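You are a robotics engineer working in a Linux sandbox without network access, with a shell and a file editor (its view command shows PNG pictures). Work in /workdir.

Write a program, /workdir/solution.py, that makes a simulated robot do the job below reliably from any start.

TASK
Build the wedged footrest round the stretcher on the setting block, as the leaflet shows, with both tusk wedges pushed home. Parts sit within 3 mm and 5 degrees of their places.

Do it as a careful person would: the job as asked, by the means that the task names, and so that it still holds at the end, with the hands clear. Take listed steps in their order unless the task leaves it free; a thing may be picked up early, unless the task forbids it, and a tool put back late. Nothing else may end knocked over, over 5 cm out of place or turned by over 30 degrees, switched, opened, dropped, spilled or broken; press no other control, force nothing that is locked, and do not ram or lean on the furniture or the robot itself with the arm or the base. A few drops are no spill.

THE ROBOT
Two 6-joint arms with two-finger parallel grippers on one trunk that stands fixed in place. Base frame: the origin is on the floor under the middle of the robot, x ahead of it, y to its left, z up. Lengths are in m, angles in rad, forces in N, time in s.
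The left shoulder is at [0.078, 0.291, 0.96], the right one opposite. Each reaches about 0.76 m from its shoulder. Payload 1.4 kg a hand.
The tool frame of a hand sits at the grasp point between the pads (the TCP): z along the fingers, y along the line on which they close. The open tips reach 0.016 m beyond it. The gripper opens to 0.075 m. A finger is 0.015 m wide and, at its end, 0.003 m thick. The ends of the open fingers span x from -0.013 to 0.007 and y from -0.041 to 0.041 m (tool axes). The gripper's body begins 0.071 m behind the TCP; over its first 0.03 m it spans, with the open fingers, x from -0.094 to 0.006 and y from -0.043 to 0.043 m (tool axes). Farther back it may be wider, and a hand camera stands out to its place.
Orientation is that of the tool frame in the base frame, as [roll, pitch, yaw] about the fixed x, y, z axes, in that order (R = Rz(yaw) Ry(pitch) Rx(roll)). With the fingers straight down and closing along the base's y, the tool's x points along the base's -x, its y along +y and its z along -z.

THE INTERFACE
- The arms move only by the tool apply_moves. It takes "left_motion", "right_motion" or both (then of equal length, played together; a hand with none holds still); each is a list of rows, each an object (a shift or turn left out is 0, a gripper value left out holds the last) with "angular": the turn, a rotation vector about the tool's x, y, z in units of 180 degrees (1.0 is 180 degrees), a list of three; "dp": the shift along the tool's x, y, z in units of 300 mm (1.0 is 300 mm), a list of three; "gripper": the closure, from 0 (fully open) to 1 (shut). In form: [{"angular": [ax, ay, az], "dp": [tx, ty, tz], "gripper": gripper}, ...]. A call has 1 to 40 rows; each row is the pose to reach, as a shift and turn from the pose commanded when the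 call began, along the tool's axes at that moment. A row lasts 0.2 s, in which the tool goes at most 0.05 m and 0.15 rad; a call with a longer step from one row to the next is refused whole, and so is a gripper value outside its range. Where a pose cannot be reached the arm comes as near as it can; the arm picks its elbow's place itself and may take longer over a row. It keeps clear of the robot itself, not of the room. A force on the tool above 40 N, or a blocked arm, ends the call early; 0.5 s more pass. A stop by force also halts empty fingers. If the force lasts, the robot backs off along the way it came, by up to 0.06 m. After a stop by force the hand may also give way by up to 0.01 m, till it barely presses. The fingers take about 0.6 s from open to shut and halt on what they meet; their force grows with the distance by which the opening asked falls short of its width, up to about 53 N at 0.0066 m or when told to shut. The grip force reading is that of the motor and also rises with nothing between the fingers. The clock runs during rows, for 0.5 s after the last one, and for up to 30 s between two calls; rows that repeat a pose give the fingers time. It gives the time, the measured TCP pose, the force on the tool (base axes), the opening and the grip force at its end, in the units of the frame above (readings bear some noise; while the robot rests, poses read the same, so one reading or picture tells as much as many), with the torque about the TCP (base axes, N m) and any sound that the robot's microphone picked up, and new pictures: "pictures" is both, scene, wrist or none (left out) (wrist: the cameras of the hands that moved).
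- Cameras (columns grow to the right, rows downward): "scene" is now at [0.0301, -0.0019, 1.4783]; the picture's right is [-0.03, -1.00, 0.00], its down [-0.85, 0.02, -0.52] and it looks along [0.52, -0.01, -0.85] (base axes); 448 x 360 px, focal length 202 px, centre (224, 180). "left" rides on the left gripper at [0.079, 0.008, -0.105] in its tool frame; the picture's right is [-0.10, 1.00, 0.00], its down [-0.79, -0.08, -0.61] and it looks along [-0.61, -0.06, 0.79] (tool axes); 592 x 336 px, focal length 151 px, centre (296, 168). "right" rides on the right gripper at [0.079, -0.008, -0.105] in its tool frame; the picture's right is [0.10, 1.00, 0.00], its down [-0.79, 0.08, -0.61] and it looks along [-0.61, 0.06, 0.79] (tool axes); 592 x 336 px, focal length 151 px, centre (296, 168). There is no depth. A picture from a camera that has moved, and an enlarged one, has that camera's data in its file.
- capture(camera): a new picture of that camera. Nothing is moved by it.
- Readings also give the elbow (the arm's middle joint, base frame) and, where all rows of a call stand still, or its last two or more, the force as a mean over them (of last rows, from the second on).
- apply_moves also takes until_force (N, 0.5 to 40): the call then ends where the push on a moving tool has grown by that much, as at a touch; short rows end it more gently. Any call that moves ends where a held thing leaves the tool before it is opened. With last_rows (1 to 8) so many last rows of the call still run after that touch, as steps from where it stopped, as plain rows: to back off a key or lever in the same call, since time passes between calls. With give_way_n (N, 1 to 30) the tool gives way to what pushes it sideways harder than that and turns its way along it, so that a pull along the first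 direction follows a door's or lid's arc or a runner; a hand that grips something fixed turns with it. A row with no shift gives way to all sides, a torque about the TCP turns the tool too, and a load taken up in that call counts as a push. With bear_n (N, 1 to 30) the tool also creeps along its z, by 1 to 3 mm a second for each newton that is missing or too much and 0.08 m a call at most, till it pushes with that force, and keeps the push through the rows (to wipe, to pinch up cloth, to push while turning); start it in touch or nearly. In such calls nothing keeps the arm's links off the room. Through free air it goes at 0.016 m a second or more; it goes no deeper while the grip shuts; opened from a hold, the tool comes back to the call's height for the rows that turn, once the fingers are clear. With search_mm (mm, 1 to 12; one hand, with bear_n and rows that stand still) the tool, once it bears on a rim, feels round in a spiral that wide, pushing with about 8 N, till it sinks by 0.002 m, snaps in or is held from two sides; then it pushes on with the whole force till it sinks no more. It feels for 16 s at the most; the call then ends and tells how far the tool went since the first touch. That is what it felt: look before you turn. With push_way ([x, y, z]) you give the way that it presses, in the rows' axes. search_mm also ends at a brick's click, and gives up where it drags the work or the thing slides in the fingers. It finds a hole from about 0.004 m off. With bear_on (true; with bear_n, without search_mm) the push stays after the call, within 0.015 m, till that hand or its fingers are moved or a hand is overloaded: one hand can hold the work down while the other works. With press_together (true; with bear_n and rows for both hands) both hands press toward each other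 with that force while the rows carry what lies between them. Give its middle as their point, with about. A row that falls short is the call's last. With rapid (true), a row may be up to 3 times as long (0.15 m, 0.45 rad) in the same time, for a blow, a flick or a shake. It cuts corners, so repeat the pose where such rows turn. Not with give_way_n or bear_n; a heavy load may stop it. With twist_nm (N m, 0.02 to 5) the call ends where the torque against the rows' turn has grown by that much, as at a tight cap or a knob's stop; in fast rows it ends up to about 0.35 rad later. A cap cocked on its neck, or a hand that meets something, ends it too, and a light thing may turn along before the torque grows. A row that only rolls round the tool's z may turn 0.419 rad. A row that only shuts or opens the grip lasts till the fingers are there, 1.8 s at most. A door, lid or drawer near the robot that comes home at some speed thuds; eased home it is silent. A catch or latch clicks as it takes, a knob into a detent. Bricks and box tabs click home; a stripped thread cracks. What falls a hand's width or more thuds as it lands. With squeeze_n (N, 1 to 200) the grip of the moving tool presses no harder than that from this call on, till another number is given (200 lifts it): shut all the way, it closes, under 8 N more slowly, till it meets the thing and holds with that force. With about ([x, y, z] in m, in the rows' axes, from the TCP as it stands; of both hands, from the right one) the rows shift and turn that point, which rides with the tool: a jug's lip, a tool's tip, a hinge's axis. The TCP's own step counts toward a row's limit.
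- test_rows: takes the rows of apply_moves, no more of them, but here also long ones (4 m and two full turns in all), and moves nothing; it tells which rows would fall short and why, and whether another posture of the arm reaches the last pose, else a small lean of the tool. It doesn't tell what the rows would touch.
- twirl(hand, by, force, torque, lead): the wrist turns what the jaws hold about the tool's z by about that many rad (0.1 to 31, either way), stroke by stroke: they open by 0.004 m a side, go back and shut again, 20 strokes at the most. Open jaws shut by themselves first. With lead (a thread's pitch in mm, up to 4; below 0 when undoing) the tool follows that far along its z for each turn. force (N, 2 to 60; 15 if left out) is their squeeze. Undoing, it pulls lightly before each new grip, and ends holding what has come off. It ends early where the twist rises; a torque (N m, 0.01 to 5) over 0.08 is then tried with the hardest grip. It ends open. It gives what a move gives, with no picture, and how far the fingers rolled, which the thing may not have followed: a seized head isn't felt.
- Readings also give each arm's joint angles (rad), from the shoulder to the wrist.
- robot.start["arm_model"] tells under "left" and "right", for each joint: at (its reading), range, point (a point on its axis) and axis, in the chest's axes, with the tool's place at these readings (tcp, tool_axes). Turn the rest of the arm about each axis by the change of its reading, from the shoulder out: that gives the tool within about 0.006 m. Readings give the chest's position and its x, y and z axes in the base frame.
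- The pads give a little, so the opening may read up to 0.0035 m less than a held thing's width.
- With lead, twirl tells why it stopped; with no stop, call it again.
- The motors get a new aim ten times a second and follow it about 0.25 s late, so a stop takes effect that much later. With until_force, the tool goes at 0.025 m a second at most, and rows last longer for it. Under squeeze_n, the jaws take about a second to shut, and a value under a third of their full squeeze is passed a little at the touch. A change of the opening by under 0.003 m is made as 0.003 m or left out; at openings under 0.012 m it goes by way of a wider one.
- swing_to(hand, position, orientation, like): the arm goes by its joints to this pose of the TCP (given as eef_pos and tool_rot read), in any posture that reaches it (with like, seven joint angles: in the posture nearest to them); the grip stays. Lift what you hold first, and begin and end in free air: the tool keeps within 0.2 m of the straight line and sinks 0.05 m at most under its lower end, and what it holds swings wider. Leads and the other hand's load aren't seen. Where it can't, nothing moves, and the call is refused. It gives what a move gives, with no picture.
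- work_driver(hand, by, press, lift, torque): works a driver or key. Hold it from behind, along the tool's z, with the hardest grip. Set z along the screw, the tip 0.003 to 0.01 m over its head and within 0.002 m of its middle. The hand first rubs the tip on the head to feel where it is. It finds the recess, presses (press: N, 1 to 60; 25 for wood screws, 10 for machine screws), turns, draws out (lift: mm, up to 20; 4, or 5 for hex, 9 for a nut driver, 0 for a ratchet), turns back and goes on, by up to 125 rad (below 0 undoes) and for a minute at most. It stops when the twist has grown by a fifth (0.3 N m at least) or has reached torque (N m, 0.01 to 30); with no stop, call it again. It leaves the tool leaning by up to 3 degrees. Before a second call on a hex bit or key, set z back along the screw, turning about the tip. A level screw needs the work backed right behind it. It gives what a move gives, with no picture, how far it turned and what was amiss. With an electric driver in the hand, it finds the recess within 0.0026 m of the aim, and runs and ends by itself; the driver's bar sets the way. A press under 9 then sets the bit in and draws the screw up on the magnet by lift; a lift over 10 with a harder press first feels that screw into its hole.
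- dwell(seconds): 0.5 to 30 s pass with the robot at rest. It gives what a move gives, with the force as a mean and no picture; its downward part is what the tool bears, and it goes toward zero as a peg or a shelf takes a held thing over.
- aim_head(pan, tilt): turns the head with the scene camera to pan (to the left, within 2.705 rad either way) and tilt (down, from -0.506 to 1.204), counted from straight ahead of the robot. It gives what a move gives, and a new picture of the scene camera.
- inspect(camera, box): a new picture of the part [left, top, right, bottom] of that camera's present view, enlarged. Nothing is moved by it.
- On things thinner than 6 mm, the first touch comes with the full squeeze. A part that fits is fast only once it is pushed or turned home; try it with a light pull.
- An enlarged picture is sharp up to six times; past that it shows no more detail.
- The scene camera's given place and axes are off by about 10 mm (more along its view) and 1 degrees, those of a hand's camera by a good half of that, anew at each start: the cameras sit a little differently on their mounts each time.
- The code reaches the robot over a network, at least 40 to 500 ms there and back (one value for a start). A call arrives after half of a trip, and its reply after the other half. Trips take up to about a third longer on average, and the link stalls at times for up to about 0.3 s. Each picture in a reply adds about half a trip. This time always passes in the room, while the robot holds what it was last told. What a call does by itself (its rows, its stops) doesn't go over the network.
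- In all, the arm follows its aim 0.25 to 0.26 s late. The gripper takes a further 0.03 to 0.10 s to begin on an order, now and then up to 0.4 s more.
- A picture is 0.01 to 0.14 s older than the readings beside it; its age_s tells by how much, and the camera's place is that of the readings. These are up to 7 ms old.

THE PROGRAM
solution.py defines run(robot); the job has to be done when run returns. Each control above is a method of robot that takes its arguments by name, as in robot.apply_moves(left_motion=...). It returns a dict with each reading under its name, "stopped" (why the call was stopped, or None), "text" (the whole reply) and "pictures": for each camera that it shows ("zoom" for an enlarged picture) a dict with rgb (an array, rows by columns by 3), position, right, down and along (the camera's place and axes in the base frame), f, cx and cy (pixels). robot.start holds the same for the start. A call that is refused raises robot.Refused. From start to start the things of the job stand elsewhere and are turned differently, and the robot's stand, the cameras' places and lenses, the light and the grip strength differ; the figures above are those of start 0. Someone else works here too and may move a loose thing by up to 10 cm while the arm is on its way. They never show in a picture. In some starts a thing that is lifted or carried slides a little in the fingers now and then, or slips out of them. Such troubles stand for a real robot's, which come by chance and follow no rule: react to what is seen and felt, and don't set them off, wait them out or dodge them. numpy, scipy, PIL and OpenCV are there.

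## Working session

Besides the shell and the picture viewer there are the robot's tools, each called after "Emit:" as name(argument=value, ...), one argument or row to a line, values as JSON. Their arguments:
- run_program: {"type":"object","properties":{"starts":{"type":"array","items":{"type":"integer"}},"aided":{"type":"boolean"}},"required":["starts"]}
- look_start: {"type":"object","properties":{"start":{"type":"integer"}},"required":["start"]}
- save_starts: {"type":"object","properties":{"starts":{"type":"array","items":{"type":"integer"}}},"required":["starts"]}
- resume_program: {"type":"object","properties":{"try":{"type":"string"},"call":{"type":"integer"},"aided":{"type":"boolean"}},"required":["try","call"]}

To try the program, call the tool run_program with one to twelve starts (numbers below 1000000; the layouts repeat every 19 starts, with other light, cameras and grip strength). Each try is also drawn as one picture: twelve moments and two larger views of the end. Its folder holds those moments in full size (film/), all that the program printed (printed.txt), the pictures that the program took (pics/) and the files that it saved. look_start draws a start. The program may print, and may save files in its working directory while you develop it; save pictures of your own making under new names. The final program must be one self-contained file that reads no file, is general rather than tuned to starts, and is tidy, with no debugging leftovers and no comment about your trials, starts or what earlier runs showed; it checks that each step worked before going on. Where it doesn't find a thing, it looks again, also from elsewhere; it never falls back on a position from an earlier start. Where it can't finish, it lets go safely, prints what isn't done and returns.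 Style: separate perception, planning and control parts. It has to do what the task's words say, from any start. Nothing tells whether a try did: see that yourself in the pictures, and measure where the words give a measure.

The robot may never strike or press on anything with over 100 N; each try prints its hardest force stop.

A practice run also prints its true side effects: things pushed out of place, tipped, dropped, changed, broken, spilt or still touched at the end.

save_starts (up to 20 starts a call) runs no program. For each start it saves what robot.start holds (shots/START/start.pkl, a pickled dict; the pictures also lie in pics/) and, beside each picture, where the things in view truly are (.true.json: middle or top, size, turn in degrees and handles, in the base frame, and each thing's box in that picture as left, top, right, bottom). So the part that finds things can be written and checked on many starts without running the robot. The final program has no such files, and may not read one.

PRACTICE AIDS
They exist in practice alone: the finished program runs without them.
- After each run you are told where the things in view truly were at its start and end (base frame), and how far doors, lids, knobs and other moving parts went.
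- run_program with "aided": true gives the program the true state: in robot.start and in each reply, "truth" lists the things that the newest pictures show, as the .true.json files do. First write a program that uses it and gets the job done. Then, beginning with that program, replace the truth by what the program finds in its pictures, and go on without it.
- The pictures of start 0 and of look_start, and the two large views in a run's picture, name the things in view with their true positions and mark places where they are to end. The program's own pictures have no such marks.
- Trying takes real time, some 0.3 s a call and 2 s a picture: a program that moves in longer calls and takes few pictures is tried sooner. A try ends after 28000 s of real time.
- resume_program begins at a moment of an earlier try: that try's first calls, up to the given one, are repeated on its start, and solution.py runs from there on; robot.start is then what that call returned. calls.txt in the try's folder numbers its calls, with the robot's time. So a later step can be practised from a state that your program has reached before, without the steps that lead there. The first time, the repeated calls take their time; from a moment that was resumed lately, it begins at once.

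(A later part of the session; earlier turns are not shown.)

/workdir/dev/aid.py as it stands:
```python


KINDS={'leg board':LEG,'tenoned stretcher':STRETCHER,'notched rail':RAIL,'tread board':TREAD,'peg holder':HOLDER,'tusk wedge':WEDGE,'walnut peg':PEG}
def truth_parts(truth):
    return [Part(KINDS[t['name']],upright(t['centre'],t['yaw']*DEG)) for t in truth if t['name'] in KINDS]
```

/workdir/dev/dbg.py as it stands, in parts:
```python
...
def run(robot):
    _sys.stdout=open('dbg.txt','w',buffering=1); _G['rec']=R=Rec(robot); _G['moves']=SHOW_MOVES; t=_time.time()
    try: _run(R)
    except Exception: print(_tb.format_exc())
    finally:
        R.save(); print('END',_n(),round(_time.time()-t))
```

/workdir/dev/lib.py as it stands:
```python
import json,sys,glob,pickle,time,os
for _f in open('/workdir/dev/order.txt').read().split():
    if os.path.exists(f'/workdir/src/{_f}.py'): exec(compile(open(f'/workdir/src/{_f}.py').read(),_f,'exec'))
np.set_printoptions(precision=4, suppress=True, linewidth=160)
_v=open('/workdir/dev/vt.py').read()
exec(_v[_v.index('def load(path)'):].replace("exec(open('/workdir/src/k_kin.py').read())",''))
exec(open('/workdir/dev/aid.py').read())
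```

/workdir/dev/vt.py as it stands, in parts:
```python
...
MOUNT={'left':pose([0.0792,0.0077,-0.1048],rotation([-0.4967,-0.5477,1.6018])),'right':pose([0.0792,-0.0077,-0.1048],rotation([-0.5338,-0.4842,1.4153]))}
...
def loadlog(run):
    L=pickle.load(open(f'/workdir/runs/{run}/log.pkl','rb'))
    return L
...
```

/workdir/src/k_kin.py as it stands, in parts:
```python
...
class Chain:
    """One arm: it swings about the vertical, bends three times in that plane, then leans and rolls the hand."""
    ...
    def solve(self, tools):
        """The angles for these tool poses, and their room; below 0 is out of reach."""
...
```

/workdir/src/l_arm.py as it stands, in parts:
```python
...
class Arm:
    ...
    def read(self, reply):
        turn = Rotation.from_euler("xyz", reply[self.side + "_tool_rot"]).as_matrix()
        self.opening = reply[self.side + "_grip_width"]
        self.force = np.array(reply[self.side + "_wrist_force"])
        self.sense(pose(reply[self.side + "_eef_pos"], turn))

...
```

```bash
cd /workdir; cut -c1-260 runs/010_start0/dbg.txt
```

```text
mount left [-8.6  5.3  4.8 -0.8 -0.4 -0.1]
mount right [-0.5 -5.3 -3.8  0.1 -0.4  0.3]
scene (0.9698697068403909, 1228) [ 2.8  2.5  1.8  1.9 -0.8  0.5]
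[7] plan leg [512. 180. 800.] ('left', array([-0., -3., 46.]), 'tilt', 20, 'yaw', 4, 0, 'lean', 0, 1) (0.0s)
[9] look l hand[-6.6  1.   8.5  0.9 -1.2 -1.2] leg:0.96/112 rai:1.00/12 tre:0.90/78 leg:0.97/108 tre:1.00/86 str:0.97/143 |  (1.1s)
[10]   move l err[ 0.2  0.1  4.2  0.2 -0.5 -0.1] lag[-0.2 -0.1 -3.  -0.2  0.3  0.1]
[11] look l hand[-0.7 -1.  -0.9 -0.1 -0.2 -0.2] leg:0.86/185 tre:1.00/128 leg:0.93/15 tre:1.00/102 str:0.99/157 |  (0.7s)
[12]   move l err[ 0.  -0.4 -0.7 -0.2  0.1 -0. ] lag[-0.2  0.2 -2.5 -0.   0.3  0.1]
[13]   move l err[ 0.9  0.7  1.7 -0.2 -0.   0.1] lag[-0.9 -0.3 -3.7  0.1  0.3  0. ]
[14]   move l err[-0.4 -0.3 -1.2  0.1  0.1 -0. ] lag[-0.6 -0.1 -2.9 -0.   0.2  0. ]
[15] opening 0 [0.0196]
[16]   move l err[ -3.9   1.6 -12.7   0.4   1.3  -0. ] lag[-0.6 -0.1 -2.9 -0.   0.2  0. ]
[17]   move l err[ -4.3   0.8 -11.2   0.4   1.3  -0. ] lag[ 2.6 -0.6  5.  -0.3 -0.8  0. ]
[18] look l hand[-0.1  0.1 -0.3 -0.   0.1  0. ] leg:0.90/176 rai:1.00/5 tre:0.99/105 leg:0.97/89 tre:1.00/109 str:1.00/156 |  (0.9s)
[20] look l hand[ 0.8  0.8  0.4 -0.  -0.1  0.1] leg:0.88/176 rai:1.00/18 tre:1.00/93 leg:0.96/162 tre:1.00/33 str:1.00/165 |  (0.8s)
[21]   move l err[-1.7  2.1 -0.3  0.3  0.5  0.4] lag[ 1.2 -1.5  0.2 -0.2 -0.4 -0.3]
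[23] look l hand[-0.2  0.6 -0.  -0.   0.1  0. ] leg:0.91/180 rai:1.00/8 tre:1.00/110 leg:0.97/107 str:0.99/217 |  (1.9s)
[24]   move l err[-1.   1.4 -0.8  0.1  0.2  0.3] lag[ 1.9 -2.5  0.8 -0.2 -0.5 -0.5]
[25]   move l err[-0.   0.1 -1.2  0.1  0.2  0.1] lag[ 1.9 -2.6  1.6 -0.3 -0.7 -0.6]
[26]   move l err[-0.7  0.7 -4.5  0.   0.2  0. ] lag[ 2.4 -3.1  4.8 -0.3 -0.9 -0.6]
[27]   move l err[-0.6 -0.2 -1.4  0.1  0.3  0. ] lag[ 2.9 -3.   5.8 -0.3 -1.1 -0.6]
[28]   move l err[-0.2  0.1 -1.9  0.   0.1 -0.2] lag[ 3.  -3.1  7.1 -0.3 -1.1 -0.5]
[29]   move l err[-0.  -0.1  2.3  0.  -0.  -0.2] lag[ 3.  -3.1  7.1 -0.3 -1.1 -0.5]
[29] plan leg [ 600. -234.  800.] ('right', array([-0., -4., 45.]), 'tilt', 30, 'yaw', 16, 0, 'lean', 0, 1) (0.0s)
[31] look r hand[-7.3 -1.7  3.6  0.7  1.6 -3.5] leg:0.99/71 rai:0.95/44 tre:1.00/1 leg:0.99/105 str:0.99/135 | leg[0.6 2.8 0.  0.  0.  0. ] (1.3s)
[32]   move r err[-0.1 -2.4  4.3  0.1 -0.2 -0.2] lag[ 0.1  1.7 -3.1 -0.1  0.1  0.2]
[33] look r hand[-0.3 -0.   0.2 -0.   0.3 -0.2] leg:0.94/32 rai:0.96/71 leg:0.93/180 str:1.00/143 |  (0.8s)
[34]   move r err[-0.2 -0.3  1.4 -0.   0.  -0.2] lag[ 0.2  2.  -4.  -0.1  0.1  0.3]
[35]   move r err[ 0.1  1.1  1.4  0.1 -0.2  0. ] lag[ 0.2  1.1 -5.1 -0.1  0.2  0.2]
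[36]   move r err[-0.2  1.4  0.3  0.1 -0.2  0. ] lag[ 0.3  0.1 -5.3 -0.2  0.3  0.2]
[37]   move r err[-0.   0.6 -1.1  0.1  0.1 -0. ] lag[ 0.3 -0.3 -4.6 -0.2  0.3  0.2]
[38] opening 0 [0.0196]
[39]   move r err[ -4.9  -0.7 -15.   -0.3   1.8  -0. ] lag[ 0.3 -0.3 -4.6 -0.2  0.3  0.2]
[40]   move r err[ -3.9   0.5 -11.8  -0.4   1.7  -0. ] lag[ 3.  -0.7  4.   0.  -0.9  0.2]
[41] look r hand[-0.1  0.2 -0.   0.1  0.1  0.1] leg:0.95/64 rai:0.98/52 leg:0.87/174 str:0.99/168 | leg[ 0.8 -0.5 -2.   0.3 -0.5 -0.4] (1.0s)
[43] look r hand[-0.4 -0.2 -1.  -0.   0.2  0.1] leg:0.96/114 rai:1.00/83 tre:1.00/10 leg:0.94/166 str:0.99/184 | leg[ 1.9 -0.1 -1.  -0.4  0.9 -0.4] (0.9s)
[44]   move r err[-4.5 -1.4 -2.1 -0.2  1.1  0.4] lag[ 3.1  1.   1.6  0.2 -0.8 -0.3]
[46] look r hand[-0.2  0.1  0.2  0.1  0.   0. ] leg:0.97/86 rai:1.00/74 leg:0.94/167 str:0.98/215 |  (2.0s)
[47]   move r err[-2.5 -0.  -4.3 -0.1  0.5 -0.2] lag[ 4.9  1.   4.7  0.2 -1.2 -0.1]
[48]   move r err[-0.2  1.2 -2.1  0.1 -0.1 -0.1] lag[ 5.   0.1  6.2  0.1 -1.1 -0.1]
[49]   move r err[-1.  -0.3 -1.1 -0.1  0.4 -0.1] lag[ 5.7  0.4  7.   0.2 -1.4  0. ]
[50]   move r err[-0.2 -0.4 -2.2  0.1  0.  -0.1] lag[ 5.8  0.7  8.5  0.1 -1.4  0.1]
[51]   move r err[-0.3 -0.  -1.1 -0.1  0.1  0.2] lag[ 6.   0.7  9.3  0.2 -1.5 -0.1]
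[52]   move r err[ 2.6 -0.   7.2  0.1 -0.4  0.1] lag[ 6.   0.7  9.3  0.2 -1.5 -0.1]
[53]   move l err[-0.5  1.1  2.9  0.4  0.2 -0.6] lag[ 3.  -3.1  7.1 -0.3 -1.1 -0.5] r err[ 2.  -1.8  6.7 -0.  -0.4  0.3] lag[ 6.   0.7  9.3  0.2 -1.5 -0.1]
[55] look l hand[-0.5  0.1 -0.1  0.   0.2 -0.2] leg:0.88/176 tre:0.99/108 leg:0.98/92 str:0.98/216 |  (1.8s)
LEG 0.055 left [-56.5141  -0.4902   0.6243   0.231    0.7341  -0.1107] [-0.7251 -0.1112  0.    ]
[57] look r hand[-0.2 -0.3 -0.   0.1  0.   0.1] leg:0.97/76 rai:0.97/69 leg:0.96/169 str:0.99/219 |  (2.0s)
LEG 0.055 right [56.5894  2.2238  4.629   0.3644  0.1478  0.475 ] [-0.0051 -0.3275  0.    ]
[58]   move l err[-1.5  3.4  3.6  0.5 -0.1 -0.7] lag[ 3.  -3.1  7.1 -0.3 -1.1 -0.5] r err[ 1.6 -3.5  4.2 -0.5 -0.4  0.2] lag[ 6.   0.7  9.3  0.2 -1.5 -0.1]
[60] look l hand[-0.3 -0.3 -0.3  0.1  0.2 -0.1] leg:0.89/175 rai:0.80/5 tre:1.00/108 leg:0.95/110 str:0.97/210 |  (1.8s)
LEG 0.048 left [-50.9861  -0.1914   0.9667   0.5075   0.8692  -0.4877] [-0.6239  0.6833  0.    ]
[62] look r hand[-0.1 -0.8  0.4  0.  -0.  -0. ] leg:0.95/82 rai:0.99/69 leg:0.91/169 str:0.99/213 |  (2.0s)
LEG 0.048 right [52.951   1.3212  2.8143  0.6205 -0.5973 -0.1508] [0.0399 0.3409 0.    ]
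[63]   move l err[ 0.1  2.2  3.5  0.5 -0.2 -0.5] lag[ 3.  -3.1  7.1 -0.3 -1.1 -0.5] r err[ 2.2 -5.4  5.6 -0.7 -0.5 -0.3] lag[ 6.   0.7  9.3  0.2 -1.5 -0.1]
[65] look l hand[-0.5 -1.7  0.3  0.1  0.3 -0. ] leg:0.87/175 rai:0.75/8 tre:1.00/106 leg:0.98/121 str:0.98/193 | str[ 0.4  4.1  0.   0.   0.  -0.5] (1.9s)
LEG 0.04 left [-36.7776  -1.1527   1.7189   0.543    0.6408   0.216 ] [0.4397 4.3926 0.    ]
[67] look r hand[-0.6 -1.8 -0.  -0.1  0.  -0.1] leg:0.99/89 rai:0.97/61 leg:0.93/168 str:0.99/207 | str[-0.3  1.5  0.   0.   0.   0. ] (1.9s)
LEG 0.04 right [52.8366  2.9698  3.1561  0.5102 -0.8677  0.1017] [0.1034 5.8666 0.    ]
[68]   move l err[-1.9  0.5  3.6  0.4 -0.1 -0.3] lag[ 3.  -3.1  7.1 -0.3 -1.1 -0.5] r err[ 3.3 -5.7  4.4 -0.5 -0.5 -0.2] lag[ 6.   0.7  9.3  0.2 -1.5 -0.1]
[70] look l hand[-0.8 -1.6  0.  -0.1  0.3 -0.2] leg:0.92/175 tre:0.99/102 leg:0.98/128 str:0.84/172 | str[-0.8  1.9  0.   0.   0.  -0. ] (1.8s)
LEG 0.025 left [-18.1503  -0.9752   1.4623   0.7382   0.4016  -0.4   ] [-0.6973  7.7499  0.    ]
[72] look r hand[-0.6 -2.3 -0.  -0.1  0.   0.1] leg:0.92/118 rai:1.00/47 leg:0.94/168 str:0.90/168 | str[0.1 1.9 0.  0.  0.  0.1] (2.0s)
LEG 0.025 right [41.1894  4.2048  2.3888  0.5486 -0.4276 -0.1874] [-0.5984  9.6413  0.    ]
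[73]   move l err[-1.  11.9  3.5  1.7  0.1 -0.2] lag[ 3.  -3.1  7.1 -0.3 -1.1 -0.5] r err[  2.6 -16.8   4.8  -2.4  -0.2  -0.9] lag[ 6.   0.7  9.3  0.2 -1.5 -0.1]
[75] look l hand[-0.5  0.2 -0.4  0.1  0.2 -0.1] leg:0.93/176 tre:1.00/102 leg:0.97/129 str:0.85/188 |  (1.9s)
LEG 0.01 left [-14.9269  -0.9325   1.1521   0.3634   2.206    0.3884] [-0.8634 10.5097  0.    ]
[77] look r hand[-0.2 -3.2  0.4 -0.2  0.2  0. ] leg:0.92/118 rai:0.98/53 leg:0.92/168 str:0.90/166 |  (2.2s)
LEG 0.01 right [40.2813  3.1914  3.3783 -0.0822 -2.5683 -0.6542] [-0.2147 10.655   0.    ]
[78]   move l err[-2.  21.7  4.3  3.3  0.8  0.3] lag[ 3.  -3.1  7.1 -0.3 -1.1 -0.5] r err[  2.8 -26.3   5.2  -4.3  -0.1  -1.2] lag[ 6.   0.7  9.3  0.2 -1.5 -0.1]
[80] look l hand[-0.5  1.3 -0.1  0.1  0.4 -0. ] leg:0.89/177 rai:1.00/1 tre:1.00/102 leg:0.97/127 str:0.85/200 |  (2.2s)
LEG 0.0 left [-14.4245  -1.3918   1.7078  -0.1062   3.295    0.4472] [-0.7013 10.8375  0.    ]
[82] look r hand[-0.2 -2.9  0.5 -0.5  0.1 -0.1] leg:0.98/107 rai:0.98/57 leg:0.95/168 str:0.90/164 |  (2.2s)
LEG 0.0 right [39.6705  3.5169  3.4746  0.3633 -4.6263 -1.3908] [-0.5592 10.2376  0.    ]
[83]   move l err[-1.3 29.6  5.1  3.9  1.   0.4] lag[ 3.  -3.1  7.1 -0.3 -1.1 -0.5] r err[  3.4 -33.    5.   -6.   -0.   -1.9] lag[ 6.   0.7  9.3  0.2 -1.5 -0.1]
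[85] look l hand[-0.2  1.3 -0.7  0.3  0.4  0.1] leg:0.89/178 tre:0.99/102 leg:0.95/125 str:0.83/194 |  (2.2s)
LEG -0.008 left [-14.3653  -1.682    1.9725  -0.0327   4.2411   0.8427] [-0.3515 10.2982  0.    ]
[87] look r hand[ 0.6 -3.5  0.1 -0.5  0.2 -0.2] leg:0.96/102 rai:1.00/59 leg:0.95/167 str:0.93/161 |  (2.0s)
LEG -0.008 right [41.1939  4.0221  2.8548 -0.1869 -6.0824 -1.4458] [ 0.4555 11.2582  0.    ]
[88]   move l err[-2.2 22.1  4.2  4.3  0.6  0.7] lag[ 3.  -3.1  7.1 -0.3 -1.1 -0.5] r err[  3.3 -26.7   5.2  -5.8  -0.1  -1.4] lag[ 6.   0.7  9.3  0.2 -1.5 -0.1]
[89] opening 0.027 [0.027]
[90] opening 0.027 [0.027]
[91]   move l err[ 2.2 -1.4  4.8  0.1 -1.2 -0.2] lag[ 3.  -3.1  7.1 -0.3 -1.1 -0.5]
[92]   move l err[ 4.  -2.9  8.3 -0.4 -1.6 -0.3] lag[ 0.2 -1.1  1.3 -0.1 -0.  -0.3]
[93]   move r err[ 5.8  1.   3.6  0.2 -1.1 -0.1] lag[ 6.   0.7  9.3  0.2 -1.5 -0.1]
[94]   move r err[ 7.6  0.6  3.   0.2 -1.2 -0.1] lag[ 0.7  0.3  7.   0.  -0.7  0.1]
[94] plan wedge [ 430. -194.  777.] None (0.1s)
[94] plan wedge [395.  27. 777.] None (0.1s)
Not done: no way to bring a wedge to its place
END 94 131
```

View /workdir/runs/010_start0/film.png

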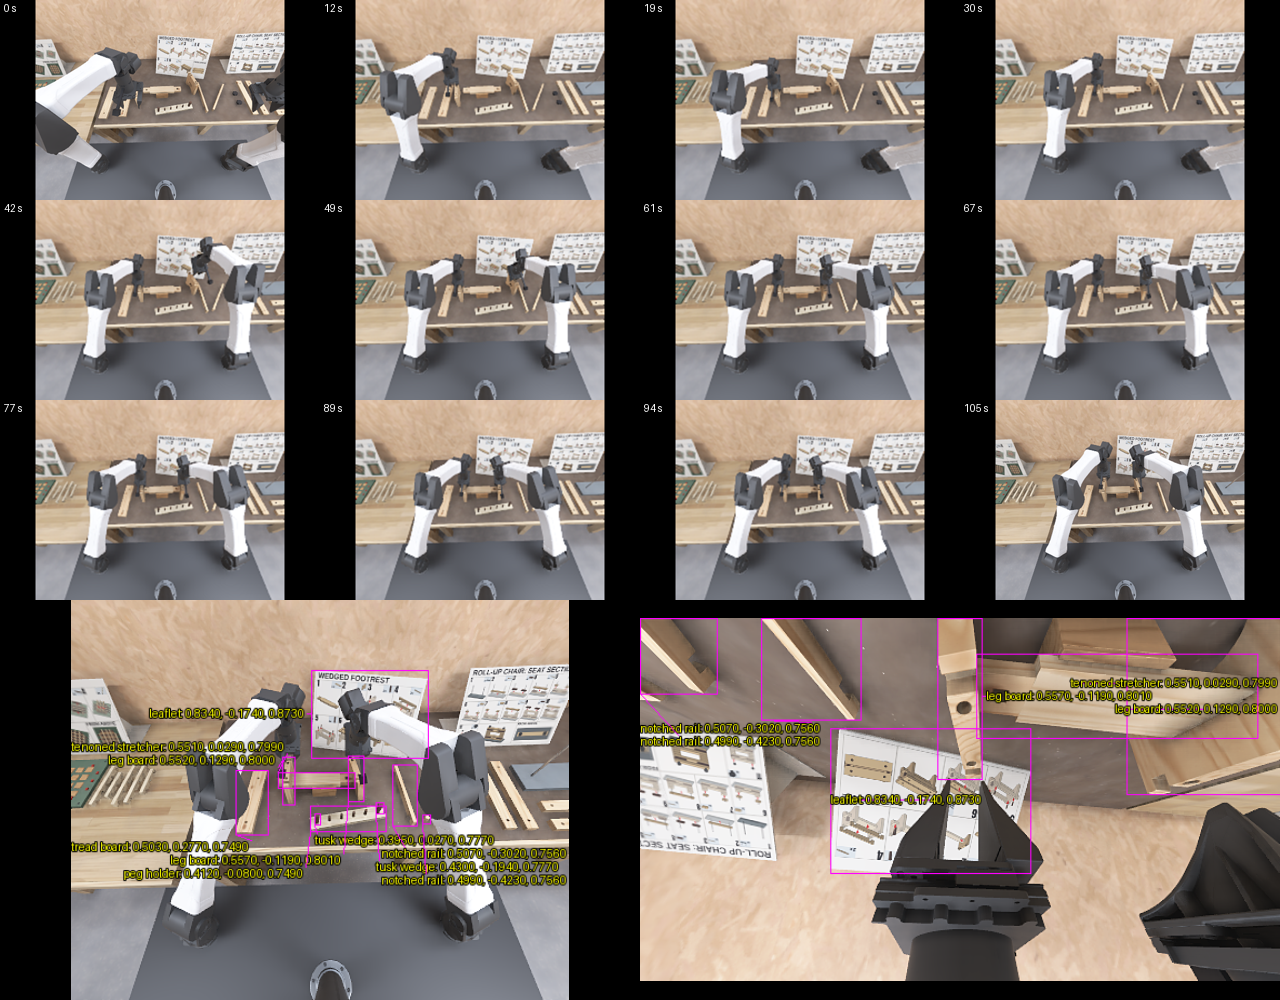

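```bash
cd /workdir; tail -85 runs/007_start0/dbg.txt | grep -v right | cut -c1-120 | head -40; tail -140 runs/007_start0/dbg.txt | grep -v right | cut -c1-120 | head -30; cat runs/008_start1/dbg.txt | cut -c1-140
```

```text
162 left 232.9 [-0.8 -0.6  6.4 -1.7  0.8 -2.1] [-0.6, 1.1, 0.3]  
163 left 233.9 [-4.2 -4.5  9.9 -5.3 -3.  -5.6] [-0.6, 0.0, 0.0]  
164 left 234.8 [-4.3 -3.6  0.9  3.8 -6.7 -7.4] [-1.1, 0.3, -0.3]  
165 left 235.7 [ -7.1  -7.6   5.4  -0.7 -10.4 -10.4] [-0.3, -1.1, -0.2]  
166 left 236.6 [ -4.1 -10.5   9.   -5.   -3.9  -5.6] [-3.6, 0.9, -1.0]  
167 left 237.5 [-4.5 -9.6 12.4 -7.5 -6.3 -6.8] [-0.7, -0.3, 0.0]  
168 left 238.4 [-6.3 -2.1  3.9 -2.9 -3.  -4.6] [-4.7, 1.3, -1.8]  
169 left 239.3 [-1.4 -6.2  9.7 -6.5 -2.8 -4.1] [-1.7, 0.3, -0.8]  
170 left 240.2 [ -3.7  -9.4  13.8 -11.   -8.6  -7.6] [-0.3, 0.5, 0.8]  
171 left 241.1 [ 0.7 -6.1  9.5 -6.  -4.5 -3.2] [-0.4, 0.1, -1.4]  
172 left 242.0 [ 5.7  0.4 -1.5  0.4 -0.6  2. ] [2.2, -1.0, 1.4]  
173 left 243.0 [ 7.7  2.6  3.5 -5.1  4.3  4.3] [-3.3, 0.9, -0.9]  
174 left 244.0 [ 5.1  7.6 -0.9 -2.   5.3  5.9] [-1.3, 1.0, -0.4]  
175 left 244.9 [ 5.4  9.2 -3.7  3.  10.1  6.4] [0.2, -0.7, -0.3]  
176 left 245.8 [ 3.9 12.3 -7.6  6.2  3.7  2.5] [2.7, -0.9, 0.3]  
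177 left 246.7 [5.2 2.3 1.6 1.  6.  6.6] [2.8, 0.0, 0.3]  
178 left 247.6 [ 5.2  7.3 -3.3  6.3  9.   6.8] [0.1, -0.6, 0.7]  
179 left 248.6 [-1.6  5.8 -0.5  2.5 -1.6 -0.7] [1.7, -0.5, -0.2]  
180 left 249.5 [ 1.9 10.  -4.8  6.6  2.2  2.8] [1.3, -0.4, 0.0]  
181 left 250.3 [ 0.9  4.3 -0.4  2.7  5.5  6.7] [-0.4, 0.0, 0.1]  
182 left 251.3 [ 2.2  9.3 -3.6  5.1  8.9  6.3] [-0.6, 0.5, 0.1]  
183 left 252.2 [-0.2  5.6  0.2 -0.   5.1  3.9] [0.9, 0.0, 0.9]  
184 left 253.1 [ 0.1  1.8  6.7 -4.1  2.8 -1.2] [-2.3, -0.3, -1.5]  
185 left 254.1 [-3.6 -3.5 11.5 -9.4 -1.8 -4.7] [-1.0, 0.6, -0.9]  
186 left 255.0 [ 3.3  2.8  4.9 -4.5  3.1  3.8] [1.8, -0.4, -0.3]  
   dwell [array([ 3.4,  2.9,  5.6, -4.9,  2.1,  3.8]), array([ 4.1,  4.1,  6.2, -6.1,  2. ,  3.9])]
188 left 258.1 [-7.1  4.4  5.7  6.  -1.2 -8.1] [0.7, -1.3, -0.1]  
   dwell [array([-5.7,  4.2,  6. ,  5.7, -0.7, -6.7]), array([-3. ,  2.6, 12.5, -2.3,  5.2, -3.9])]
190 left 261.7 [ 0.3 -7.5 -1.6  5.1 -1.6  2.7] [-1.5, 0.4, -0.2]  
   dwell [array([-1.2, -8.9,  0. ,  3.8, -4.6,  1.5]), array([-0.3, -7.2,  9.1, -0.7, -6.3, -0.6])]
192 left 264.2 [-8.   5.8 -3.1  4.2 -2.7 -6.7] [4.3, -1.1, 1.8]  
   dwell [array([-7.2,  4.5, -1. ,  2.7, -0.5, -6. ]), array([-1.5,  9.7,  5.1, -7.1,  3.6, -2.4])]
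194 left 267.2 [-0.3 -8.7  2.6  1.9 -4.4 -6.5] [-1.2, 1.2, -1.2]  
   dwell [array([-0. , -8.8,  3.1,  1.5, -4.3, -6.2]), array([ 1. , -8.8,  9.1, -4.3,  0.7, -3.6])]
196 left 270.8 [ 4.5  5.  -0.4  8.   6.5 -3.7] [-1.4, 0.1, -1.8]  
   dwell [array([ 2.4,  3.6,  1.4,  5.8,  5.9, -3.6]), array([ 2.5,  1.6,  8.3, -1.5,  4.5, -0.5])]
198 left 273.4 [-4.5  1.1 -1.5 -2.1 -1.1 -2.2] [3.1, -1.3, 0.7]  
   dwell [array([-4.5,  2.6, -1.3,  0.9, -3.2, -3.6]), array([-1.6,  3. ,  6.5, -7.9, -1.4,  0.6])]
200 left 276.4 [  4.5 -11.5  15.   -2.    5.7  -1.3] [-1.6, 0.3, -0.8]  
   dwell [array([  4.5, -11.5,  14.7,  -1.6,   5.7,  -1.3]), array([ 1. , -7.1, 10.4,  0.2,  0.5, -4.7])]
137 left 210.3 [ 4.7 -6.4  2.2  7.6  6.9  5.6] [-0.2, 0.7, -0.4]  
138 left 211.2 [ 3.3 -8.6  4.4  5.5  5.   4.1] [-1.1, 0.0, -0.7]  
139 left 212.1 [  1.  -10.5   6.3   3.6   3.    1.9] [-1.0, 0.7, -0.4]  
140 left 213.0 [ 3.  -8.6 10.6 -2.   3.   3.4] [-1.3, 0.5, -0.6]  
141 left 213.9 [-0.  -7.7  7.9 -3.1  0.4  0.5] [-0.8, -0.5, -1.1]  
142 left 214.8 [-2.  -9.7  9.9 -5.1 -1.6 -1.5] [-0.2, 0.8, -0.8]  
143 left 215.8 [-2.5 -5.1  3.7 -0.2 -3.7 -2.5] [-2.0, 0.2, -0.7]  
144 left 216.7 [-3.  -6.9  6.1 -3.1 -5.3 -3.1] [-1.3, -0.2, -1.2]  
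145 left 217.6 [-4.8 -9.4  7.7 -4.  -7.2 -4.9] [-1.0, -1.4, 0.2]  
146 left 218.5 [ -7.1 -11.3   9.9  -6.4  -9.3  -7.2] [0.2, -0.4, 0.0]  
147 left 219.4 [-4.8 -9.   7.6 -4.3 -7.2 -4.8] [-0.4, 0.4, -0.8]  
148 left 220.3 [-6.4 -6.7  6.3 -3.3 -5.7 -4.4] [-2.1, 0.6, -0.3]  
149 left 221.2 [-2.2 -5.2  3.8 -0.3 -3.7 -2.3] [0.3, -0.4, -0.1]  
150 left 222.1 [-2.9 -1.3  0.6  1.  -1.6  0. ] [0.7, 0.7, 0.5]  
151 left 222.9 [ 0.5  0.6 -0.9  2.6  0.6  2.4] [-0.2, 0.1, 0.2]  
152 left 223.8 [ 2.5  3.  -3.4  4.6  2.6  4.5] [-1.1, -0.4, -0.9]  
153 left 224.8 [4.5 0.9 4.3 0.1 4.3 6.6] [0.5, -0.5, -0.6]  
154 left 225.6 [5.1 3.1 2.  2.3 5.9 7.2] [0.4, -0.3, 0.0]  
155 left 226.5 [ 5.   6.  -0.3  3.8  7.5  8.2] [-1.9, 0.9, -0.7]  
156 left 227.4 [4.3 5.  0.4 2.9 6.  3.2] [2.6, -0.5, 0.8]  
157 left 228.3 [ 4.5  7.9 -2.5  5.9  8.   4.3] [0.6, 0.3, -0.8]  
158 left 229.2 [ 4.5  8.  -4.3  8.8  9.4  5.5] [1.3, -0.2, -0.6]  
159 left 230.2 [ 2.5  6.  -2.3  6.8  7.4  3.5] [0.4, 0.0, -0.4]  
160 left 231.2 [ 0.6  4.9 -0.7  4.4  4.7 -0.5] [1.6, 0.5, 1.0]  
161 left 232.1 [-1.4  2.8  1.   2.8  2.7 -2.5] [0.4, 0.5, 0.1]  
162 left 232.9 [-0.8 -0.6  6.4 -1.7  0.8 -2.1] [-0.6, 1.1, 0.3]  
163 left 233.9 [-4.2 -4.5  9.9 -5.3 -3.  -5.6] [-0.6, 0.0, 0.0]  
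164 left 234.8 [-4.3 -3.6  0.9  3.8 -6.7 -7.4] [-1.1, 0.3, -0.3]  
165 left 235.7 [ -7.1  -7.6   5.4  -0.7 -10.4 -10.4] [-0.3, -1.1, -0.2]  
166 left 236.6 [ -4.1 -10.5   9.   -5.   -3.9  -5.6] [-3.6, 0.9, -1.0]  
swing left 0.8 0.55 [ 0.8345 -0.1132  3.895  -2.8081  0.2144 -0.3521] None
swing right 1.6 0.46 [-0.3408 -0.4018  3.9017 -2.7827 -0.6977 -0.3343] None
3 left 5.1 [ 5.1 -2.8 -0.7  4.1  6.4  1.4] [3.6, -0.9, 0.5]  
3 right 5.1 [ 0.3 -0.  -8.1  5.9  4.5  0.6] [-4.7, -1.1, -1.8]  
fast [ 0.1 -1.2  2.7 -0.3 -0.3 -0.2] [ 0.9 -0.8 -2.3 -0.3  0.3 -0.1]
 dwell [ 0.1 -0.9  2.6 -0.4 -0.3 -0.2] [-0.5 -1.5 -4.2 -0.5  0.7 -0.2]
 dwell [ 0.1 -0.9  2.6 -0.4 -0.3 -0.2] [-0.5 -1.5 -4.2 -0.5  0.7 -0.2]
 dwell [ 0.  -0.9  2.5 -0.4 -0.3 -0.2] [-0.6 -1.5 -4.2 -0.5  0.7 -0.2]
 dwell [ 0.  -0.9  2.5 -0.4 -0.3 -0.2] [-0.6 -1.5 -4.2 -0.5  0.7 -0.2]
fast [ 0.  -1.6  4.4 -0.3 -0.4 -0.1] [ 0.7 -0.2 -2.6 -0.4  0.5 -0.2]
 dwell [-0.1 -1.5  4.5 -0.4 -0.4 -0.1] [ 0.3 -0.2 -3.3 -0.4  0.7 -0.2]
 dwell [-0.1 -1.5  4.5 -0.4 -0.4 -0.1] [ 0.3 -0.2 -3.3 -0.4  0.7 -0.2]
 dwell [-0.1 -1.5  4.4 -0.4 -0.3 -0.1] [ 0.3 -0.2 -3.3 -0.4  0.7 -0.2]
 dwell [-0.1 -1.5  4.4 -0.4 -0.3 -0.1] [ 0.3 -0.2 -3.3 -0.4  0.7 -0.2]
down1 [-0.4 -0.4  3.3 -0.3 -0.1 -0. ] [-2.3 -1.6 -6.8 -0.6  1.1 -0.2]
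down1 [-0.4 -0.7  2.9 -0.3 -0.1 -0.1] [-0.5 -0.6 -3.6 -0.4  0.5 -0.2]
down1 [-0.7 -0.5  1.6 -0.3  0.  -0.1] [-1.  -1.3 -5.3 -0.6  1.1 -0.2]
down1 [-0.8 -0.9  2.7 -0.3  0.  -0.1] [-0.2 -0.7 -2.  -0.4  0.6 -0.2]
down1 [-1.2 -1.2  0.8 -0.2  0.1 -0.2] [-1.  -1.1 -5.4 -0.5  0.9 -0.2]
down4 [-1.6 -0.8  0.2 -0.2  0.2 -0. ] [-0.4 -1.  -3.7 -0.5  0.7 -0.1]
down4 [-0.4 -0.9  2.7 -0.3 -0.1 -0. ] [-1.8 -1.8 -4.4 -0.5  0.8 -0.1]
down4 [-1.  -0.5  0.9 -0.3  0.  -0. ] [-0.5 -1.  -3.7 -0.5  0.7 -0.2]
down4 [-0.5 -0.7  2.2 -0.2  0.  -0.1] [-1.4 -0.9 -2.9 -0.4  0.5 -0.1]
down4 [-1.2 -0.9  1.5 -0.2  0.1 -0.1] [-0.8 -0.4 -4.2 -0.4  0.7 -0.1]
down12 [-0.5 -0.6  1.9 -0.3  0.  -0.1] [-1.  -0.5 -2.9 -0.4  0.6 -0.1]
down12 [-0.3 -0.7  2.8 -0.3 -0.1 -0. ] [-0.7 -0.8 -4.1 -0.4  0.7 -0.1]
down12 [-1.2 -0.5  1.3 -0.2  0.1  0. ] [-1.4 -0.2 -4.2 -0.4  0.8 -0.1]
down12 [-0.6 -0.4  2.2 -0.3 -0.1 -0. ] [-0.7 -0.5 -3.5 -0.4  0.6 -0.1]
down12 [-0.8 -0.2  1.6 -0.2  0.1  0. ] [-1.1 -0.6 -4.4 -0.4  0.7 -0. ]
diag10 [-0.5  0.5 -1.2 -0.1  0.6 -0.1] [-1.4 -0.3 -4.4 -0.4  0.8 -0.1]
diag10 [-1.  -0.1 -2.9 -0.2  0.7 -0.2] [-1.2  0.  -3.2 -0.4  0.8 -0.1]
diag10 [-0.1 -0.3 -1.4 -0.2  0.6 -0.2] [-1.2 -0.2 -4.1 -0.4  0.9 -0.1]
diag10 [-0.5  0.2 -2.8 -0.1  0.6 -0.1] [-1.8  0.9 -4.6 -0.4  0.8 -0.1]
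diag10 [-0.4  0.7 -2.5 -0.2  0.7 -0.2] [-1.9 -0.4 -4.7 -0.4  0.8 -0.2]
dither(0.016, 10, 2) [-1.2 -0.3 -0.9  0.   0.1 -0. ] [ 0.9 -0.1  0.1 -0.  -0.1  0.2]
dither(0.016, 10, 2) [-0.3  0.6 -0.1  0.1  0.   0.1] [-0.6 -0.1 -0.9  0.1  0.   0. ]
dither(0.016, 10, 2) [-0.3 -0.6 -1.3 -0.   0.1  0. ] [-0.4 -0.3 -1.8  0.   0.2  0.1]
dither(0.016, 10, 2) [-0.2 -0.1 -1.5  0.   0.2 -0.1] [-0.4 -0.2 -1.6 -0.1  0.1  0.1]
dither(0.016, 10, 2) [-0.3 -0.1 -1.3 -0.   0.1  0. ] [-1.1 -0.2 -2.1 -0.   0.2  0.2]
dither(0.014, 20, 4) [ 0.3 -0.1  0.9 -0.  -0.1 -0.1] [-0.7 -0.1 -0.7 -0.1 -0.   0.2]
dither(0.014, 20, 4) [ 0.   0.   0.1  0.2  0.  -0. ] [0.4 0.7 0.6 0.1 0.  0.1]
dither(0.014, 20, 4) [-0.4  0.3  1.1  0.1  0.1 -0. ] [-0.3 -0.2 -2.3 -0.3  0.1  0. ]
dither(0.014, 20, 4) [ 0.1  0.1 -1.3 -0.   0.   0.1] [-0.8 -0.6 -3.  -0.2  0.4  0. ]
dither(0.014, 20, 4) [ 0.7  0.2 -2.  -0.1  0.1 -0.1] [ 0.8  0.3  0.3  0.  -0.2 -0. ]
dither(0.012, 20, 2) [ 0.  -0.2  0.3 -0.  -0.1  0.1] [-0.3  0.1 -0.7 -0.2  0.1  0. ]
dither(0.012, 20, 2) [ 0.   0.   0.5 -0.1 -0.1  0.1] [-0.1 -0.2  0.8  0.  -0.1  0.1]
dither(0.012, 20, 2) [-0.1  0.  -0.   0.2  0.1 -0. ] [-0.1 -0.2 -1.9  0.   0.2  0.1]
dither(0.012, 20, 2) [ 0.2 -0.9 -1.9  0.2  0.1 -0.2] [-0.4  1.3 -0.2 -0.  -0.1  0.1]
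dither(0.012, 20, 2) [-0.2  0.7 -0.2 -0.   0.  -0. ] [ 0.  -0.6 -1.5 -0.2  0.1 -0.1]
step18 [-0.2  0.3 -0.5  0.1  0.1 -0.1] [-0.4 -0.6  2.5 -0.1 -0.3 -0.1]
step15 [-0.9  0.3  0.3  0.1  0.3 -0.1] [-0.7  0.4  2.1 -0.2 -0.1 -0.1]
step12 [-1.3  0.3 -0.4  0.1  0.3 -0.1] [-0.6 -0.6  0.1 -0.3  0.2 -0.2]
step9 [-0.5  0.2  0.8  0.1  0.2 -0.1] [-1.1 -0.7 -3.7 -0.4  0.6 -0.1]
step6 [-0.4  0.3  1.8  0.1  0.1 -0.1] [-0.9 -0.4 -4.  -0.4  0.6 -0.1]
step3 [-0.5  0.1  1.1  0.1  0.1 -0.1] [ 0.  -0.9 -3.2 -0.3  0.4 -0.2]
step0 [-0.6  0.2  1.5  0.1  0.1 -0.1] [-1.  -0.4 -4.1 -0.3  0.6 -0.1]
step18 [-0.4  0.1 -0.9  0.1  0.1 -0.1] [ 1.3  0.4  4.9  0.1 -0.8 -0.1]
step15 [-0.9  0.5 -0.6  0.1  0.2 -0.1] [ 0.   0.   2.4 -0.1 -0.1 -0.1]
step12 [-0.1 -0.2  1.2  0.1  0.1 -0.1] [-1.1 -0.5 -2.7 -0.3  0.6 -0.1]
step9 [-0.5 -0.   0.1  0.1  0.1 -0.1] [-1.1 -0.2 -3.4 -0.4  0.6 -0.1]
step6 [-1.4  0.1 -0.4  0.1  0.3 -0.1] [-0.3 -0.7 -4.8 -0.4  0.7 -0.1]
step3 [-0.1 -0.2  1.3 -0.   0.  -0.1] [-0.5 -0.4 -3.  -0.3  0.6 -0.1]
step0 [-0.9  0.1  1.4  0.1  0.1 -0.1] [-0.5 -0.4 -4.5 -0.4  0.7 -0.2]
step18 [-0.1  0.4 -0.7  0.1  0.1 -0.1] [ 1.8  0.   4.3  0.1 -0.7 -0.1]
step15 [-0.4  0.4  0.4  0.1  0.1 -0.1] [ 0.  -0.4  1.5 -0.2 -0.  -0.1]
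step12 [-0.8  0.4 -0.4  0.1  0.2 -0.1] [-0.5 -0.6 -0.9 -0.3  0.3 -0.1]
step9 [ 0.2  0.1  2.1  0.   0.  -0.1] [-0.2 -0.1 -2.6 -0.3  0.6 -0.1]
step6 [0.1 0.5 2.  0.  0.  0. ] [-0.4 -0.4 -2.6 -0.3  0.5 -0.1]
step3 [ 0.5  0.   1.7 -0.  -0.1 -0. ] [-0.6 -0.9 -4.  -0.4  0.8 -0.1]
step0 [-0.2 -0.5  1.4  0.1  0.1 -0.1] [ 0.3 -0.1 -3.1 -0.3  0.5 -0.1]
```

```bash
cd /workdir/runs/010_start0; python3 - <<'E'
import cv2,numpy as np
a=[cv2.imread(f'ov_{n:04d}.jpg') for n in(23,46,67)]
cv2.imwrite('/workdir/v/a.png',cv2.resize(np.vstack(a),None,fx=1.5,fy=1.5,interpolation=cv2.INTER_CUBIC))
E
```

```text
(no output)
```

View /workdir/v/a.png

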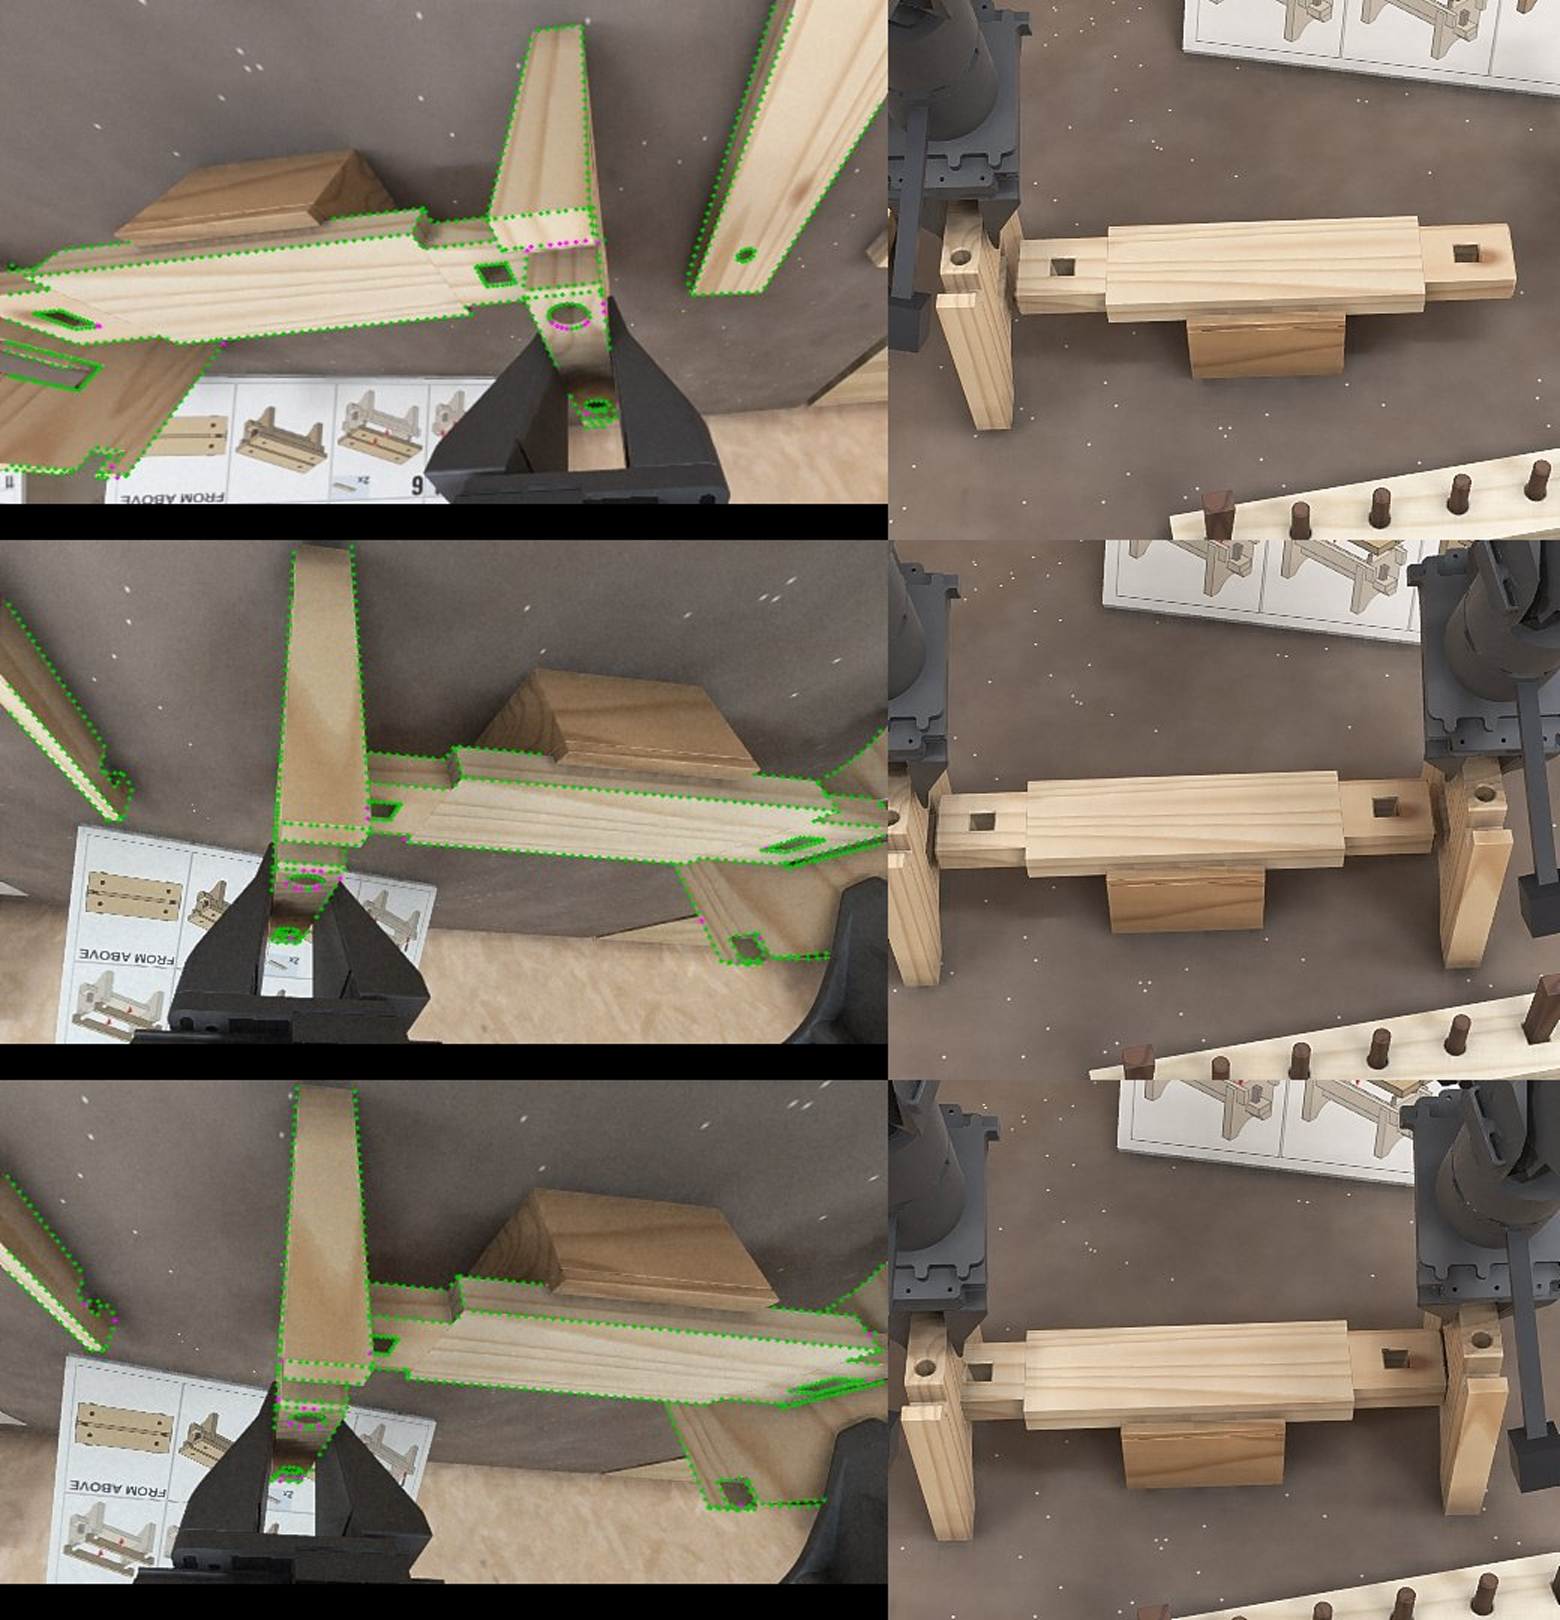

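```bash
cd /workdir; cat > dev/t19.py <<'E'
exec(open('/workdir/dev/lib.py').read())
for run in('007_start0','007_start1','007_start4'):
    L=loadlog(run); st=L[0]['r']
    for h in MOUNT:
        c=Chain(st,h); prev=None; R=[]
        for l in L[1:]:
            if l['name']=='apply_moves' and h in l['tag']['q']:
                q=l['tag']['q'][h]; m=c.solve(read(l['r'],h))[0]
                if prev is not None: R.append((q-prev[1],q-m,len(l['kw'][h+'_motion'])))
                prev=(q,m)
        D=np.array([r[0] for r in R]); E=np.array([r[1] for r in R]); out=[]
        for lo,hi in((0.012,0.03),(0.03,0.07),(0.07,9)):
            o=''
            for j in range(6):
                k=(np.abs(D[:,j])>lo)&(np.abs(D[:,j])<hi); A=np.c_[np.ones(k.sum()),np.sign(D[k,j])]; x=np.linalg.lstsq(A,E[k,j],rcond=None)[0]
                o+=f' | {x[0]*1e3:5.1f}{x[1]*1e3:+5.1f} ±{(E[k,j]-A@x).std()*1e3:3.1f}'
            print(run[-1],h[0],lo,o)
E
python3 dev/t19.py
```

```text
0 l 0.012  |   1.4 +2.2 ±2.2 |   0.9 +5.0 ±3.5 |  -3.7 +5.9 ±8.3 |   1.0 +4.2 ±4.4 |   1.7 +2.4 ±1.8 |   1.1 +3.8 ±2.7
0 l 0.03  |   0.3 +2.4 ±2.6 |   2.2 +6.5 ±4.1 |  -3.2 +0.5 ±8.2 |  -0.1 +6.9 ±4.1 |  -0.3 +4.2 ±2.5 |  -0.1 +4.0 ±3.3
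0 l 0.07  |  -0.6 +2.5 ±3.5 |   0.9 +7.4 ±4.8 |  -3.8 +7.6 ±8.4 |   0.4 +6.4 ±5.0 |  -0.7 +4.4 ±2.8 |   1.3 +3.5 ±3.2
0 r 0.012  |  -2.3 +2.3 ±2.3 |   0.0 +4.2 ±3.0 |  -7.6 +2.1 ±1.6 |   1.8 +1.3 ±1.0 |  -1.5 +4.0 ±3.2 |  -1.9 +4.0 ±1.3
0 r 0.03  |   0.4 +1.8 ±1.5 |  -1.0 +7.7 ±4.0 |  -3.2 +7.3 ±7.8 |   1.1 +4.0 ±2.6 |  -0.9 +5.5 ±2.6 |   2.8 +2.4 ±2.3
0 r 0.07  |   0.6 +1.9 ±2.7 |   1.0 +7.6 ±4.6 |  -4.2 +6.3 ±6.5 |   2.5 +6.9 ±4.2 |   0.9 +3.0 ±1.9 |   1.0 +3.2 ±2.9
1 l 0.012  |  -1.5 +2.4 ±1.4 |  -3.3 +6.2 ±2.7 |   2.2 +0.5 ±7.1 |   0.3 +1.3 ±2.6 |  -0.8 +5.2 ±3.2 |   1.2 +3.6 ±2.4
1 l 0.03  |  -0.8 +2.5 ±2.3 |   0.8 +6.8 ±3.3 |  -4.6 -0.2 ±7.6 |  -2.1 +6.6 ±4.8 |   0.2 +6.0 ±2.8 |  -0.4 +3.6 ±1.5
1 l 0.07  |  -0.7 +2.8 ±2.4 |   1.3 +7.2 ±4.1 |  -5.5 +5.9 ±7.0 |   2.3 +6.4 ±5.0 |  -1.1 +5.1 ±3.1 |   0.4 +5.7 ±3.1
1 r 0.012  |   0.4 +3.0 ±1.5 |   1.7 +6.4 ±4.1 |  -3.6 +4.6 ±3.4 |  -0.9 +3.6 ±3.9 |   1.4 +4.7 ±4.7 |   1.3 +1.1 ±3.1
1 r 0.03  |   1.9 +1.4 ±2.8 |  -1.0 +5.9 ±2.0 |  -2.4 +2.3 ±6.4 |  -1.0 +5.5 ±4.2 |   0.1 +4.9 ±2.8 |  -1.1 +3.9 ±1.8
1 r 0.07  |   0.1 +0.8 ±2.6 |  -0.3 +5.5 ±3.3 |  -1.2 +4.7 ±7.1 |   1.4 +5.7 ±6.4 |   0.6 +4.7 ±2.1 |  -1.3 +3.8 ±3.3
4 l 0.012  |   0.7 +2.8 ±1.9 |   0.9 +6.2 ±3.5 |   0.5 +3.5 ±4.9 |   0.2 +2.9 ±3.4 |  -2.1 +8.6 ±2.5 |   2.2 +1.9 ±1.0
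4 l 0.03  |   1.0 +2.9 ±2.7 |  -2.1 +7.5 ±3.8 |  -1.3 +1.5 ±7.8 |  -7.0 +3.1 ±5.7 |   0.6 +5.1 ±2.0 |  -0.2 +5.1 ±2.8
4 l 0.07  |   0.9 +2.4 ±3.3 |   0.8 +3.6 ±3.2 |  -0.3 +1.4 ±7.0 |  -0.0 +7.5 ±5.6 |   0.4 +4.9 ±2.1 |   2.0 +3.8 ±4.2
4 r 0.012  |   1.6 +0.3 ±2.1 |   2.9 +5.9 ±2.5 |  -3.6 +4.4 ±4.7 |   2.9 +3.1 ±2.9 |   1.2 +4.0 ±4.5 |   1.1 +1.8 ±2.7
4 r 0.03  |   0.1 +2.8 ±2.5 |   0.6 +6.9 ±3.0 |  -0.9 +4.7 ±6.4 |  -1.4 +5.3 ±4.3 |   0.9 +4.6 ±2.6 |   0.9 +3.5 ±1.9
4 r 0.07  |  -0.1 +2.2 ±2.1 |   2.0 +5.9 ±3.4 |  -5.0 +5.0 ±5.9 |   1.7 +4.1 ±4.7 |   1.3 +4.3 ±2.2 |   0.3 +3.4 ±3.2
```

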